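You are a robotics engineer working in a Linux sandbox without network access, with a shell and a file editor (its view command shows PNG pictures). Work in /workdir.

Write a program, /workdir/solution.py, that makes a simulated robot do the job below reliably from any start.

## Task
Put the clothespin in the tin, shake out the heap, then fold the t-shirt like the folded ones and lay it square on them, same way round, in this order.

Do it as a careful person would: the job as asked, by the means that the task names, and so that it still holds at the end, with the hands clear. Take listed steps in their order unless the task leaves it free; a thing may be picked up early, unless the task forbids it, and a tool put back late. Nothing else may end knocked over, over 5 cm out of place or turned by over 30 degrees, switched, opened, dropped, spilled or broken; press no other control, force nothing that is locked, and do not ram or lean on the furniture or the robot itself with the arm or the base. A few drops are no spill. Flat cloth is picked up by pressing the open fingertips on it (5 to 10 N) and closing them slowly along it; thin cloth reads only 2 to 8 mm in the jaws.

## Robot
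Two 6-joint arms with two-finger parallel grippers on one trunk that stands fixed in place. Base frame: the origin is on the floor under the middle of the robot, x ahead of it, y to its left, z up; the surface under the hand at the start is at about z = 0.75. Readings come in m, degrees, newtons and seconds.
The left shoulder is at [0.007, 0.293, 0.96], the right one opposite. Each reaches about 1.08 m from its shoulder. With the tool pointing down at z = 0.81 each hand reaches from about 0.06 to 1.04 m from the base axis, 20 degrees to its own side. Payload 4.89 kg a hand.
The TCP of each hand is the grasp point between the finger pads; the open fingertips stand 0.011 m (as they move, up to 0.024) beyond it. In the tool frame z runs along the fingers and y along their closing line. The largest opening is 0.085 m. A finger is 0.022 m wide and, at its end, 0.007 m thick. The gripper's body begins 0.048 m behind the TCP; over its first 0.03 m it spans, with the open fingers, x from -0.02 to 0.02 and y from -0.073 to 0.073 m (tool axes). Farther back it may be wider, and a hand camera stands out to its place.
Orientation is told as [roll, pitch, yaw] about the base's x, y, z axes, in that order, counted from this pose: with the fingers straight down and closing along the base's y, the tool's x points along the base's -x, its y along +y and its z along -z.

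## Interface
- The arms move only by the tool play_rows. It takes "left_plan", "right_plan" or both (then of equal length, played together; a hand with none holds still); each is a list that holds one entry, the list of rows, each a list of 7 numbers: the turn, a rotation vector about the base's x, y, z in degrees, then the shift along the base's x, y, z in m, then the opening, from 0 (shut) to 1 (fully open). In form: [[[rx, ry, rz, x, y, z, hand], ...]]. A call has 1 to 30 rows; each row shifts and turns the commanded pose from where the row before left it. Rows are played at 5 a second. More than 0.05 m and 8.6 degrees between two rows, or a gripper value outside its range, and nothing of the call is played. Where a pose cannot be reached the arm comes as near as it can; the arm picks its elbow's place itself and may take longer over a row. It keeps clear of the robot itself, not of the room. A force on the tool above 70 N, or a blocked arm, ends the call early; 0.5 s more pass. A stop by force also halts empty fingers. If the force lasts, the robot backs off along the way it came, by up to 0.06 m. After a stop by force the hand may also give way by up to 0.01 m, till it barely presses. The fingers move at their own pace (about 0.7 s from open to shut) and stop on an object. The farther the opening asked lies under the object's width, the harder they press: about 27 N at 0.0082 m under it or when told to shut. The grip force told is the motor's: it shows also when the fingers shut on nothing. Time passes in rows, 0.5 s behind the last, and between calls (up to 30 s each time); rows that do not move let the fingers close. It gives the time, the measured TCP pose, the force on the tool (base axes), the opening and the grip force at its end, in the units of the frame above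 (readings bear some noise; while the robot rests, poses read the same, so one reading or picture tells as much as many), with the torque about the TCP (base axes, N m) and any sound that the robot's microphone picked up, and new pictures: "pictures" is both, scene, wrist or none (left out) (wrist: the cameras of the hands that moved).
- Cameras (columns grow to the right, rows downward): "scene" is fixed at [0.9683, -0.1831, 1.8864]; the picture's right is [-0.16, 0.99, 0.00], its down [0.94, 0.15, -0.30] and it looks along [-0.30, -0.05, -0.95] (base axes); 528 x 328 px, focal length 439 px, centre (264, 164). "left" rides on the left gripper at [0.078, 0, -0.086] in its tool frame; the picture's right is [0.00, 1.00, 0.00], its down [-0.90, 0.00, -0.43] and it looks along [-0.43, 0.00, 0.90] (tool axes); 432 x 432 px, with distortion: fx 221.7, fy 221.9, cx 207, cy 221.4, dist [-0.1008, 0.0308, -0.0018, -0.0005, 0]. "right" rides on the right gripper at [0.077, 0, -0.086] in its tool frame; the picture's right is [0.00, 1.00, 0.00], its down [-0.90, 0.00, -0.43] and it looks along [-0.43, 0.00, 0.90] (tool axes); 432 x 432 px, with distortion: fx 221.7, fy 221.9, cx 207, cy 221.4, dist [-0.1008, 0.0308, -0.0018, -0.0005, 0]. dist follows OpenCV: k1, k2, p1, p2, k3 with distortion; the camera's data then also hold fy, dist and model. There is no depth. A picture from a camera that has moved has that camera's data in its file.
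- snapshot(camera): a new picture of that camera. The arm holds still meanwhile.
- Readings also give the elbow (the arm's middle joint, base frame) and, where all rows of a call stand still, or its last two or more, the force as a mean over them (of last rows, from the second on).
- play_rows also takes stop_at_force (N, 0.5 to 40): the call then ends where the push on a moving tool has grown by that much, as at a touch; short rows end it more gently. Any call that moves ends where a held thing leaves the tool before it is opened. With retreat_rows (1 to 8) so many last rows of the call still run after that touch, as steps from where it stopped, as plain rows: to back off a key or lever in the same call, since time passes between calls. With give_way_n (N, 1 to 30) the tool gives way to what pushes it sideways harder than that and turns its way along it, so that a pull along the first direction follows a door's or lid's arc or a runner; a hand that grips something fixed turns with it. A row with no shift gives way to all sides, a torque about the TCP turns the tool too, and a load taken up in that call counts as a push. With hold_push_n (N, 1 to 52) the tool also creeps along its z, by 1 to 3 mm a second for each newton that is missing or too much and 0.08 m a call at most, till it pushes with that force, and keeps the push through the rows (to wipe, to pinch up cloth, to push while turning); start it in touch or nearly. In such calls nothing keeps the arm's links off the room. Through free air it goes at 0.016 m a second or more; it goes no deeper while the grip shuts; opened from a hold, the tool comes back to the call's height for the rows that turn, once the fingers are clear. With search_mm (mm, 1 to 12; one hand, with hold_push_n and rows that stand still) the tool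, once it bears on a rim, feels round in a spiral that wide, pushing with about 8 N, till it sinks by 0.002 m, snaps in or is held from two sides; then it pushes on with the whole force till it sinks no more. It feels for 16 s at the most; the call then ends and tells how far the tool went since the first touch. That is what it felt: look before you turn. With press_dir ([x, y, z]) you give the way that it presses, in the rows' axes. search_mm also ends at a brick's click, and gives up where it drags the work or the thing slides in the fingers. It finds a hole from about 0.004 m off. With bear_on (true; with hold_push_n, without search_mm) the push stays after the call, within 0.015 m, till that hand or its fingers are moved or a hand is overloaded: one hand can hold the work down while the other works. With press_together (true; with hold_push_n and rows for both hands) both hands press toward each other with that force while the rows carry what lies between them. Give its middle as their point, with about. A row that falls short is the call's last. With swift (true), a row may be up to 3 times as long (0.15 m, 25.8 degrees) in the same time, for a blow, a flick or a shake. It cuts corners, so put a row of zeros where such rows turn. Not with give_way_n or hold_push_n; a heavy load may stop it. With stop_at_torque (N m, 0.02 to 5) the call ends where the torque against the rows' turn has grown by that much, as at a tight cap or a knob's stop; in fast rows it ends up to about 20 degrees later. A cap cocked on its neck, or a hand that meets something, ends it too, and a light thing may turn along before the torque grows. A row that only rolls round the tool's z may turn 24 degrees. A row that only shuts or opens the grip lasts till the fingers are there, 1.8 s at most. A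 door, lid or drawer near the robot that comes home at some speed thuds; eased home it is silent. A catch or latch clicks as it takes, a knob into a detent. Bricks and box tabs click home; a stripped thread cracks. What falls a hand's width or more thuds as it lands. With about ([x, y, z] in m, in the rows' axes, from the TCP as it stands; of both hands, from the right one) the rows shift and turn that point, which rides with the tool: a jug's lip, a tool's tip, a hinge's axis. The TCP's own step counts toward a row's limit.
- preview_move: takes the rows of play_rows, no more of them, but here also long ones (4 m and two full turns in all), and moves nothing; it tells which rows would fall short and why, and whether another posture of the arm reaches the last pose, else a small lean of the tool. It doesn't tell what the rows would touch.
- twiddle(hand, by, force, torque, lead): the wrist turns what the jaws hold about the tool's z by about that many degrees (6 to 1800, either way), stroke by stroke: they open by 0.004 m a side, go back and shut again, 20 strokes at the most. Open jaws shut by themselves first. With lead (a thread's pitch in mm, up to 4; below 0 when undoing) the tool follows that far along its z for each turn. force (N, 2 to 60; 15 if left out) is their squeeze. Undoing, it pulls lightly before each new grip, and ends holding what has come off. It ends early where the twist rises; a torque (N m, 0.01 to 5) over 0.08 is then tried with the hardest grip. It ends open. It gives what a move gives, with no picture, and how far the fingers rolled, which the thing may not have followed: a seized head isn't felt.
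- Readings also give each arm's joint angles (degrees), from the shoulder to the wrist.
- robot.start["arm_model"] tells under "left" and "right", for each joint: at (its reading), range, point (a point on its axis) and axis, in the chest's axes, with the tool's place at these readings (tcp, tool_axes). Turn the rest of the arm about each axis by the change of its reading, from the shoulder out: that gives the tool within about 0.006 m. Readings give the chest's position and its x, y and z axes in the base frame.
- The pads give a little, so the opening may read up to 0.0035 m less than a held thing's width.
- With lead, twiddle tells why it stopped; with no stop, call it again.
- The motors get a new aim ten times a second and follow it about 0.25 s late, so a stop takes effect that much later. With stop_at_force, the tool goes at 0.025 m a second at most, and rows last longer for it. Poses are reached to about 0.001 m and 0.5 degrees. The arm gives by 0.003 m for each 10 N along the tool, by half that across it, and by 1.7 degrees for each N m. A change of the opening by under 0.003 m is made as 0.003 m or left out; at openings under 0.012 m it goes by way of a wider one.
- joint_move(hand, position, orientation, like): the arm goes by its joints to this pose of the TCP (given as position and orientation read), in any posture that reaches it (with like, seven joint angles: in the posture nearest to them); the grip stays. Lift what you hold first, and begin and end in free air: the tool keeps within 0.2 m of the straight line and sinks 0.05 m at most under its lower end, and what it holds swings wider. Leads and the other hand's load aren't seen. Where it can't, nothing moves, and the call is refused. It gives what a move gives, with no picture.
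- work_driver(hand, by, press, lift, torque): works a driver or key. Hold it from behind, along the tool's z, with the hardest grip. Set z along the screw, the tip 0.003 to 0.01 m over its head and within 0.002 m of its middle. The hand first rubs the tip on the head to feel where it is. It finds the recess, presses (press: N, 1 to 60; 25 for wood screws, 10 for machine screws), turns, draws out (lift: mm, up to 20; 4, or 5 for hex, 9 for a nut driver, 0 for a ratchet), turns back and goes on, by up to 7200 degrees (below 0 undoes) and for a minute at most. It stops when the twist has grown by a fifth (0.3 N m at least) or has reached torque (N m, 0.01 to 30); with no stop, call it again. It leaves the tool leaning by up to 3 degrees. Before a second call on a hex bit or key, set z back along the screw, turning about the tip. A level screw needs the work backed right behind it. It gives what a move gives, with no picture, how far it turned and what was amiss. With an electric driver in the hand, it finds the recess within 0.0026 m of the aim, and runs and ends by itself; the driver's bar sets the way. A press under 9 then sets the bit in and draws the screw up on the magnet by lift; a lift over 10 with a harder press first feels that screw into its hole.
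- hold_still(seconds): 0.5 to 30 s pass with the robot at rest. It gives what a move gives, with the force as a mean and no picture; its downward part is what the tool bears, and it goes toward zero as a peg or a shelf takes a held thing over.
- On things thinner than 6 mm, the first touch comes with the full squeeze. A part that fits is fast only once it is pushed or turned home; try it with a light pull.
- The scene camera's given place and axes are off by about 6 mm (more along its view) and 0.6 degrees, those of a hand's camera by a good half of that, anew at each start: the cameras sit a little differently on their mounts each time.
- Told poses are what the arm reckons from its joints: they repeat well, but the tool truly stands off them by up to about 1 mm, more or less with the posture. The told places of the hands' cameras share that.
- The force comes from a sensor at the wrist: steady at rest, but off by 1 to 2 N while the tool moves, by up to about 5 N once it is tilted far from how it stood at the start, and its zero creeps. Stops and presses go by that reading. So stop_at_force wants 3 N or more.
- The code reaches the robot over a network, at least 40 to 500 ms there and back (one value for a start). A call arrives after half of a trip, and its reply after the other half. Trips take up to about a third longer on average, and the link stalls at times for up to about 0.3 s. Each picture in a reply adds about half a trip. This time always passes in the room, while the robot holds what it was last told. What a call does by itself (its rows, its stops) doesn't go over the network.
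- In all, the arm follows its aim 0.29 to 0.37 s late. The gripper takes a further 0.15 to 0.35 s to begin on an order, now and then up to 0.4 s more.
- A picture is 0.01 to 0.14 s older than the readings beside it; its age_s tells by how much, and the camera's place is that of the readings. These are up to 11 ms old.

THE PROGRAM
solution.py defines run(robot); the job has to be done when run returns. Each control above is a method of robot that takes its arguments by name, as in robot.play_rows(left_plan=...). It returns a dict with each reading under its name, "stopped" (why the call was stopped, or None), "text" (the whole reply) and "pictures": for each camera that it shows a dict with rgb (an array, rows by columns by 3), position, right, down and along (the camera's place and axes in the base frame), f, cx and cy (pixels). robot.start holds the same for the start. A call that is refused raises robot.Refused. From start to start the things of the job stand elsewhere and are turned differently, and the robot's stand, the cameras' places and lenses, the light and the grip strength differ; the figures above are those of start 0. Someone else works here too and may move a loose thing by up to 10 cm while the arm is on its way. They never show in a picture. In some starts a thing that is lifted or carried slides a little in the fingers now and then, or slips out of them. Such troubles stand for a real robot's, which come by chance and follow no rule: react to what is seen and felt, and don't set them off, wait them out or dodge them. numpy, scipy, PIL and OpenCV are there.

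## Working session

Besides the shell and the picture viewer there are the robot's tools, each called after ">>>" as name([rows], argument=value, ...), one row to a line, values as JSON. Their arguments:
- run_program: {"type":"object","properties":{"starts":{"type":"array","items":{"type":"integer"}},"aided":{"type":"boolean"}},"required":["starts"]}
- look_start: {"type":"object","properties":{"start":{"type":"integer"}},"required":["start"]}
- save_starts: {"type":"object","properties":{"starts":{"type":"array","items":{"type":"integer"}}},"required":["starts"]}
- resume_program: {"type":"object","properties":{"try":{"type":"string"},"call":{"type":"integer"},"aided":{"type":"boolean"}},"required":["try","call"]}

Start 0 reads:
t: 0.0
left_position: [0.5561, 0.0692, 1.0822]
left_orientation: [0.0, 0.0, 0.0]
left_force: [0.0, 0.0, 0.0]
left_torque: [0.0, 0.0, 0.0]
left_opening: 0.0853
left_finger_force: 0.0
left_joint angles: [22.5, 14.1, 0.0, 83.0, 97.1, 90.0, 22.5]
left_elbow: [0.1529, 0.3739, 1.372]
right_position: [0.5741, -0.3572, 1.0144]
right_orientation: [0.2, 0.1, -0.3]
right_force: [0.0, 0.0, 0.0]
right_torque: [0.0, 0.0, 0.0]
right_opening: 0.0853
right_finger_force: 0.0
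right_joint angles: [-8.1, 4.0, 0.0, 104.9, 108.8, 89.8, -7.8]
right_elbow: [0.09, -0.4169, 1.3841]
chest position: [0.0, 0.0, 0.96]
chest axes: [[1.0, -0.0002, 0.0], [0.0002, 1.0, 0.0], [0.0, 0.0, 1.0]]
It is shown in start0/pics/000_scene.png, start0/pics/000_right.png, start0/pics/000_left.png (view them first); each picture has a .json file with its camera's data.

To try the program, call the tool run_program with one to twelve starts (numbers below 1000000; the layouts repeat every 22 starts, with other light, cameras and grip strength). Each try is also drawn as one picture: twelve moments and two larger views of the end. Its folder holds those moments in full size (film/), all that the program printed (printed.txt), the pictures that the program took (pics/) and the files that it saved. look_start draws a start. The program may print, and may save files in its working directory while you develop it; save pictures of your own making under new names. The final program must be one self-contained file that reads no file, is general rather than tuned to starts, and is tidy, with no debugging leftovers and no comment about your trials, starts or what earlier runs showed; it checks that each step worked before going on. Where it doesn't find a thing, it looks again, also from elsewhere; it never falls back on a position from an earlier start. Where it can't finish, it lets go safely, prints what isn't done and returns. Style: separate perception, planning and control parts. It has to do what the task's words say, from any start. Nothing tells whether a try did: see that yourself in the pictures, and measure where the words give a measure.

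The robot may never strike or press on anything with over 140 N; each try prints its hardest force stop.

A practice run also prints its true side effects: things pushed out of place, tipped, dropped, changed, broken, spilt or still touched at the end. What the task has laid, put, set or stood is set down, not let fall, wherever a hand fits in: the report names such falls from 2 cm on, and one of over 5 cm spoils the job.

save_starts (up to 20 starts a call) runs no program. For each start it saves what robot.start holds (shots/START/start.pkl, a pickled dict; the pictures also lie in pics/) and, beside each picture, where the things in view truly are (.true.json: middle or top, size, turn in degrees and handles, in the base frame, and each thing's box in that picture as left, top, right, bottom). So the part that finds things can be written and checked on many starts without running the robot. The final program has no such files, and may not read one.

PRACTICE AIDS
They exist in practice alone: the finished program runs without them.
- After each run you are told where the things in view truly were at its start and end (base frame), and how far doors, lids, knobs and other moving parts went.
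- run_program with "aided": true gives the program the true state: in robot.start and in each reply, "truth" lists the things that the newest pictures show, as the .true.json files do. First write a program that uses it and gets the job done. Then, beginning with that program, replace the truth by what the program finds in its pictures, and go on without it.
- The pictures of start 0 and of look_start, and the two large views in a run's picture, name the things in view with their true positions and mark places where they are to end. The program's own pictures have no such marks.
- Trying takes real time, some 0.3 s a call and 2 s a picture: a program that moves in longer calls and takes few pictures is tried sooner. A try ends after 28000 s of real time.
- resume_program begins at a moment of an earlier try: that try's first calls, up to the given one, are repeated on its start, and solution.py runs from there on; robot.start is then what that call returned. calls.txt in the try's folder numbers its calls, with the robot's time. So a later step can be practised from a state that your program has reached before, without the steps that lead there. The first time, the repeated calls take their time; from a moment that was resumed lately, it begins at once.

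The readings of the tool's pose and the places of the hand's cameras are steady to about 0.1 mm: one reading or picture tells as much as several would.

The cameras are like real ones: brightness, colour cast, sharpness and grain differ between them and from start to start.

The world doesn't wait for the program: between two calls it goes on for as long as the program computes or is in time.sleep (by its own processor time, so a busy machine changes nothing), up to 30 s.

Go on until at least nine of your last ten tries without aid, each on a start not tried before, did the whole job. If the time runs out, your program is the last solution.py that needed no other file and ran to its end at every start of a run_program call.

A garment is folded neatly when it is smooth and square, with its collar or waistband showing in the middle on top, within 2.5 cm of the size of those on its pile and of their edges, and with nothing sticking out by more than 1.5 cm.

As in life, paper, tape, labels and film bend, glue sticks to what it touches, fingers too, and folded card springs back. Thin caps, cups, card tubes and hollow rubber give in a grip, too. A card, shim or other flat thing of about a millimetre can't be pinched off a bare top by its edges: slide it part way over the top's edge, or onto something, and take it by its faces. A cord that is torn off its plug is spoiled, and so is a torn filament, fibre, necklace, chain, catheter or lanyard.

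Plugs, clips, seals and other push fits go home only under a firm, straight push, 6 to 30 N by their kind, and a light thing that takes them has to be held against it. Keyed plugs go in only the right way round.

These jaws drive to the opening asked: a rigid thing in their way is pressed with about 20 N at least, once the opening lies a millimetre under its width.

```bash
cd /workdir; ls -laR . | head -50; cat start0/pics/*.json; nproc; free -g; python3 -c "import sys, numpy, scipy, cv2, PIL; print(sys.version, numpy.__version__, scipy.__version__, cv2.__version__)"; pip list 2>/dev/null
```

```text
.:
total 16
drwxr-xr-x  4 agent agent 4096 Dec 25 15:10 .
drwxr-xr-x 22 root  root  4096 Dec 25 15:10 ..
drwxr-xr-x  2 agent agent 4096 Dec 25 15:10 pics
drwxr-xr-x  3 agent agent 4096 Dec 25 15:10 start0

./pics:
total 8
drwxr-xr-x 2 agent agent 4096 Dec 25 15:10 .
drwxr-xr-x 4 agent agent 4096 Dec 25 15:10 ..

./start0:
total 12
drwxr-xr-x 3 agent agent 4096 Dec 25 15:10 .
drwxr-xr-x 4 agent agent 4096 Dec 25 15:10 ..
drwxr-xr-x 2 agent agent 4096 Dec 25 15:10 pics

./start0/pics:
total 700
drwxr-xr-x 2 agent agent   4096 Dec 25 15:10 .
drwxr-xr-x 3 agent agent   4096 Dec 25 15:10 ..
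-rw-r--r-- 1 agent agent    275 Jan  1  1970 000_left.json
-rw-r--r-- 1 agent agent 198415 Jan  1  1970 000_left.png
-rw-r--r-- 1 agent agent    275 Jan  1  1970 000_right.json
-rw-r--r-- 1 agent agent 216390 Jan  1  1970 000_right.png
-rw-r--r-- 1 agent agent    198 Jan  1  1970 000_scene.json
-rw-r--r-- 1 agent agent 278446 Jan  1  1970 000_scene.png
{"position": [0.479, 0.0689, 1.1684], "right": [-0.0011, 1.0, -0.0016], "down": [0.9022, 0.0017, 0.4312], "along": [0.4312, -0.001, -0.9022], "f": 221.7, "cx": 207.0, "cy": 221.4, "fy": 221.9, "dist": [-0.1008, 0.0308, -0.0018, -0.0005, 0], "model": "radial", "age_s": 0.024}{"position": [0.498, -0.3558, 1.1004], "right": [0.0044, 1.0, 0.0026], "down": [0.9035, -0.0051, 0.4286], "along": [0.4286, 0.0005, -0.9035], "f": 221.7, "cx": 207.0, "cy": 221.4, "fy": 221.9, "dist": [-0.1008, 0.0308, -0.0018, -0.0005, 0], "model": "radial", "age_s": 0.041}{"position": [0.9683, -0.1831, 1.8864], "right": [-0.1613, 0.9869, 0.0], "down": [0.9418, 0.1539, -0.299], "along": [-0.2951, -0.0482, -0.9543], "f": 439.2, "cx": 264.0, "cy": 164.0, "age_s": 0.045}2
               total        used        free      shared  buff/cache   available
Mem:               3           0           3           0           0           3
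Swap:              0           0           0
3.13.15 (main, Aug  5 2026, 12:25:43) [GCC 15.3.0] 2.3.5 1.16.1 4.12.0
```

View /workdir/start0/pics/000_scene.png

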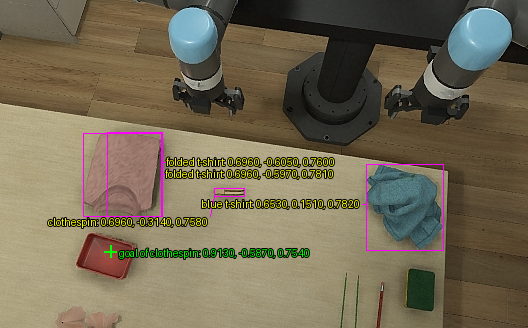

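View /workdir/start0/pics/000_right.png

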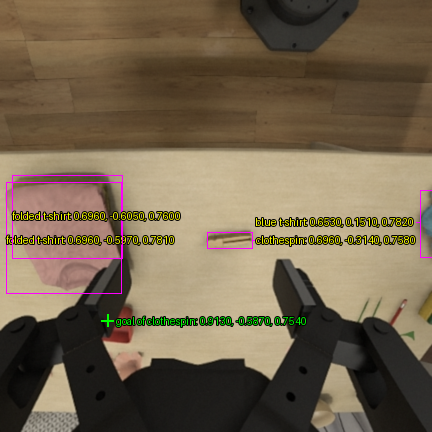

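View /workdir/start0/pics/000_left.png

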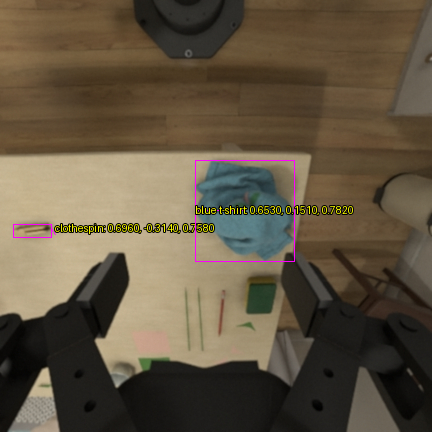

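>>> save_starts(starts=[0,1,2,3,4,5,6,7,8,9,10,11,12,13,14,15,16,17,18,19])

```text
shots/0: start.pkl, pics/000_scene.true.json, pics/000_right.true.json, pics/000_left.true.json
shots/1: start.pkl, pics/000_scene.true.json, pics/000_right.true.json, pics/000_left.true.json
shots/2: start.pkl, pics/000_scene.true.json, pics/000_right.true.json, pics/000_left.true.json
shots/3: start.pkl, pics/000_scene.true.json, pics/000_right.true.json, pics/000_left.true.json
shots/4: start.pkl, pics/000_scene.true.json, pics/000_right.true.json, pics/000_left.true.json
shots/5: start.pkl, pics/000_scene.true.json, pics/000_right.true.json, pics/000_left.true.json
shots/6: start.pkl, pics/000_scene.true.json, pics/000_right.true.json, pics/000_left.true.json
shots/7: start.pkl, pics/000_scene.true.json, pics/000_right.true.json, pics/000_left.true.json
shots/8: start.pkl, pics/000_scene.true.json, pics/000_right.true.json, pics/000_left.true.json
shots/9: start.pkl, pics/000_scene.true.json, pics/000_right.true.json, pics/000_left.true.json
shots/10: start.pkl, pics/000_scene.true.json, pics/000_right.true.json, pics/000_left.true.json
shots/11: start.pkl, pics/000_scene.true.json, pics/000_right.true.json, pics/000_left.true.json
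shots/12: start.pkl, pics/000_scene.true.json, pics/000_right.true.json, pics/000_left.true.json
shots/13: start.pkl, pics/000_scene.true.json, pics/000_right.true.json, pics/000_left.true.json
shots/14: start.pkl, pics/000_scene.true.json, pics/000_right.true.json, pics/000_left.true.json
shots/15: start.pkl, pics/000_scene.true.json, pics/000_right.true.json, pics/000_left.true.json
shots/16: start.pkl, pics/000_scene.true.json, pics/000_right.true.json, pics/000_left.true.json
shots/17: start.pkl, pics/000_scene.true.json, pics/000_right.true.json, pics/000_left.true.json
shots/18: start.pkl, pics/000_scene.true.json, pics/000_right.true.json, pics/000_left.true.json
shots/19: start.pkl, pics/000_scene.true.json, pics/000_right.true.json, pics/000_left.true.json
```

>>> save_starts(starts=[20,21,22,23,24,25,26,27,28,29,30,31,32,33,34,35,36,37,38,39])

```text
shots/20: start.pkl, pics/000_scene.true.json, pics/000_right.true.json, pics/000_left.true.json
shots/21: start.pkl, pics/000_scene.true.json, pics/000_right.true.json, pics/000_left.true.json
shots/22: start.pkl, pics/000_scene.true.json, pics/000_right.true.json, pics/000_left.true.json
shots/23: start.pkl, pics/000_scene.true.json, pics/000_right.true.json, pics/000_left.true.json
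shots/24: start.pkl, pics/000_scene.true.json, pics/000_right.true.json, pics/000_left.true.json
shots/25: start.pkl, pics/000_scene.true.json, pics/000_right.true.json, pics/000_left.true.json
shots/26: start.pkl, pics/000_scene.true.json, pics/000_right.true.json, pics/000_left.true.json
shots/27: start.pkl, pics/000_scene.true.json, pics/000_right.true.json, pics/000_left.true.json
shots/28: start.pkl, pics/000_scene.true.json, pics/000_right.true.json, pics/000_left.true.json
shots/29: start.pkl, pics/000_scene.true.json, pics/000_right.true.json, pics/000_left.true.json
shots/30: start.pkl, pics/000_scene.true.json, pics/000_right.true.json, pics/000_left.true.json
shots/31: start.pkl, pics/000_scene.true.json, pics/000_right.true.json, pics/000_left.true.json
shots/32: start.pkl, pics/000_scene.true.json, pics/000_right.true.json, pics/000_left.true.json
shots/33: start.pkl, pics/000_scene.true.json, pics/000_right.true.json, pics/000_left.true.json
shots/34: start.pkl, pics/000_scene.true.json, pics/000_right.true.json, pics/000_left.true.json
shots/35: start.pkl, pics/000_scene.true.json, pics/000_right.true.json, pics/000_left.true.json
shots/36: start.pkl, pics/000_scene.true.json, pics/000_right.true.json, pics/000_left.true.json
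shots/37: start.pkl, pics/000_scene.true.json, pics/000_right.true.json, pics/000_left.true.json
shots/38: start.pkl, pics/000_scene.true.json, pics/000_right.true.json, pics/000_left.true.json
shots/39: start.pkl, pics/000_scene.true.json, pics/000_right.true.json, pics/000_left.true.json
```

```bash
cd /workdir; ls shots/0 shots/0/pics; cat shots/0/pics/000_scene.true.json; echo; python3 -c "
import pickle
d=pickle.load(open('shots/0/start.pkl','rb'))
for k,v in d.items():
    if k=='pictures':
        for c,p in v.items(): print(c,{a:(b if a!='rgb' else b.shape) for a,b in p.items()})
    else: print(repr(k),v)
"
mkdir -p work; cat > work/montage.py <<'E'
import cv2,sys,numpy as np
def montage(ims,cols,scale=1.0,labels=None):
    ims=[cv2.resize(i,None,fx=scale,fy=scale,interpolation=cv2.INTER_AREA if scale<1 else cv2.INTER_CUBIC) for i in ims]
    h=max(i.shape[0] for i in ims);w=max(i.shape[1] for i in ims)
    rows=(len(ims)+cols-1)//cols
    out=np.zeros((rows*h,cols*w,3),np.uint8)
    for k,i in enumerate(ims):
        r,c=divmod(k,cols); out[r*h:r*h+i.shape[0],c*w:c*w+i.shape[1]]=i
        if labels: cv2.putText(out,str(labels[k]),(c*w+4,r*h+16),cv2.FONT_HERSHEY_SIMPLEX,0.55,(0,255,255),2)
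    return out
if __name__=='__main__':
    out,cols,scale=sys.argv[1],int(sys.argv[2]),float(sys.argv[3])
    fs=sys.argv[4:]
    cv2.imwrite(out,montage([cv2.imread(f) for f in fs],cols,scale,[f.split('/')[-1][:-4] if 'shots' not in f else f.split('/')[1] for f in fs]))
E
python3 work/montage.py work/m1.png 3 1 $(for i in $(seq 0 11); do echo shots/$i/pics/000_scene.png; done)
python3 work/montage.py work/m2.png 3 1 $(for i in $(seq 12 23); do echo shots/$i/pics/000_scene.png; done)
```

```text
shots/0:
pics
start.pkl

shots/0/pics:
000_left.json
000_left.png
000_left.true.json
000_right.json
000_right.png
000_right.true.json
000_scene.json
000_scene.png
000_scene.true.json
{"time_s": 0.0, "things": [{"name": "clothespin", "centre": [0.696, -0.314, 0.758], "size": [0.081, 0.017, 0.016], "yaw": -82.0, "tilt": 0, "foot_top_z": [0.75, 0.766], "box": [214, 188, 244, 196]}, {"name": "peg tin", "top": [0.913, -0.587, 0.754], "size": [0.119, 0.084], "yaw": -97.0}, {"name": "blue t-shirt", "centre": [0.653, 0.151, 0.782], "corners": [[0.77, 0.2, 0.758], [0.696, 0.25, 0.752], [0.554, 0.079, 0.753], [0.603, 0.049, 0.754]], "top_z": 0.861, "own_corners": [[0.658, 0.072, 0.751], [0.649, 0.144, 0.751], [0.751, 0.201, 0.751], [0.576, 0.095, 0.751]], "lies_open": 0.2, "neck": [0.675, 0.235, 0.755], "box": [366, 164, 443, 250]}, {"name": "folded t-shirt", "centre": [0.696, -0.597, 0.781], "size": [0.189, 0.229, 0.021], "yaw": -87.0, "tilt": 0, "foot_top_z": [0.771, 0.792], "box": [83, 133, 161, 216]}, {"name": "folded t-shirt", "centre": [0.696, -0.605, 0.76], "size": [0.189, 0.229, 0.021], "yaw": -90.0, "tilt": 0, "foot_top_z": [0.748, 0.772], "box": [107, 132, 162, 216]}]}
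'stopped' None
'text' t: 0.0
left_position: [0.5561, 0.0692, 1.0822]
left_orientation: [0.0, 0.0, 0.0]
left_force: [0.0, 0.0, 0.0]
left_torque: [0.0, 0.0, 0.0]
left_opening: 0.0853
left_finger_force: 0.0
left_joint angles: [22.5, 14.1, 0.0, 83.0, 97.1, 90.0, 22.5]
left_elbow: [0.1529, 0.3739, 1.372]
right_position: [0.5741, -0.3572, 1.0144]
right_orientation: [0.2, 0.1, -0.3]
right_force: [0.0, 0.0, 0.0]
right_torque: [0.0, 0.0, 0.0]
right_opening: 0.0853
right_finger_force: 0.0
right_joint angles: [-8.1, 4.0, 0.0, 104.9, 108.8, 89.8, -7.8]
right_elbow: [0.09, -0.4169, 1.3841]
chest position: [0.0, 0.0, 0.96]
chest axes: [[1.0, -0.0002, 0.0], [0.0002, 1.0, 0.0], [0.0, 0.0, 1.0]]
't' 0.0
'left_position' [0.5561, 0.0692, 1.0822]
'left_orientation' [0.0, 0.0, 0.0]
'left_force' [0.0, 0.0, 0.0]
'left_torque' [0.0, 0.0, 0.0]
'left_opening' 0.0853
'left_finger_force' 0.0
'left_joint angles' [22.5, 14.1, 0.0, 83.0, 97.1, 90.0, 22.5]
'left_elbow' [0.1529, 0.3739, 1.372]
'right_position' [0.5741, -0.3572, 1.0144]
'right_orientation' [0.2, 0.1, -0.3]
'right_force' [0.0, 0.0, 0.0]
'right_torque' [0.0, 0.0, 0.0]
'right_opening' 0.0853
'right_finger_force' 0.0
'right_joint angles' [-8.1, 4.0, 0.0, 104.9, 108.8, 89.8, -7.8]
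'right_elbow' [0.09, -0.4169, 1.3841]
'chest position' [0.0, 0.0, 0.96]
'chest axes' [[1.0, -0.0002, 0.0], [0.0002, 1.0, 0.0], [0.0, 0.0, 1.0]]
scene {'position': array([ 0.9683, -0.1831,  1.8864]), 'right': array([-0.1613,  0.9869,  0.    ]), 'down': array([ 0.9418,  0.1539, -0.299 ]), 'along': array([-0.2951, -0.0482, -0.9543]), 'f': 439.2, 'cx': 264.0, 'cy': 164.0, 'age_s': 0.045, 'rgb': (328, 528, 3)}
right {'position': array([ 0.498 , -0.3558,  1.1004]), 'right': array([0.0044, 1.    , 0.0026]), 'down': array([ 0.9035, -0.0051,  0.4286]), 'along': array([ 4.286e-01,  5.000e-04, -9.035e-01]), 'f': 221.7, 'cx': 207.0, 'cy': 221.4, 'fy': 221.9, 'dist': array([-0.1008,  0.0308, -0.0018, -0.0005,  0.    ]), 'model': 'radial', 'age_s': 0.041, 'rgb': (432, 432, 3)}
left {'position': array([0.479 , 0.0689, 1.1684]), 'right': array([-0.0011,  1.    , -0.0016]), 'down': array([0.9022, 0.0017, 0.4312]), 'along': array([ 0.4312, -0.001 , -0.9022]), 'f': 221.7, 'cx': 207.0, 'cy': 221.4, 'fy': 221.9, 'dist': array([-0.1008,  0.0308, -0.0018, -0.0005,  0.    ]), 'model': 'radial', 'age_s': 0.024, 'rgb': (432, 432, 3)}
'arm_model' {'left': {'at': [22.51, 14.09, 0.0, 82.97, 97.1, 89.98, 22.53], 'range': [[-170.0, 170.0], [-95.0, 112.0], [0.0, 0.0], [2.0, 164.0], [-66.0, 273.0], [-170.0, 170.0], [-175.0, 175.0]], 'point': [[0.06, 0.42, 0.0], [0.0072, 0.2925, 0.0], [0.0072, 0.2925, 0.0], [0.1529, 0.3739, 0.4122], [0.5123, 0.225, 0.364], [0.4637, 0.1077, 0.364], [0.5561, 0.0694, 0.2641]], 'axis': [[0.0, 0.0, -1.0], [0.3828, 0.9238, 0.0], [0.0, 0.0, 0.0], [0.3828, 0.9238, 0.0], [-0.3828, -0.9238, 0.0], [0.9238, -0.3828, 0.0007], [-0.0006, 0.0005, 1.0]], 'slides': [False, False, False, False, False, False, False], 'tcp': [0.5562, 0.0693, 0.1221], 'tool_axes': [[-1.0, -0.0004, -0.0006], [-0.0004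, 1.0, -0.0005], [0.0006, -0.0005, -1.0]]}, 'right': {'at': [-8.11, 4.03, 0.0, 104.88, 108.76, 89.81, -7.8], 'range': [[-170.0, 170.0], [-95.0, 112.0], [0.0, 0.0], [2.0, 164.0], [-66.0, 273.0], [-170.0, 170.0], [-175.0, 175.0]], 'point': [[0.06, -0.42, 0.0], [0.0795, -0.2834, 0.0], [0.0795, -0.2834, 0.0], [0.0906, -0.4173, 0.4239], [0.4577, -0.4696, 0.2969], [0.4756, -0.3438, 0.2969], [0.5744, -0.3576, 0.1967]], 'axis': [[0.0, 0.0, 1.0], [0.141, 0.99, 0.0], [0.0, 0.0, 0.0], [0.141, 0.99, 0.0], [-0.141, -0.99, 0.0], [-0.99, 0.141, 0.0025], [-0.0021, 0.0036, -1.0]], 'slides': [False, False, False, False, False, False, False], 'tcp': [0.5741, -0.3571, 0.0546], 'tool_axes': [[-1.0, 0.0053, 0.0021], [0.0053, 1.0, 0.0036], [-0.0021, 0.0036, -1.0]]}}
```

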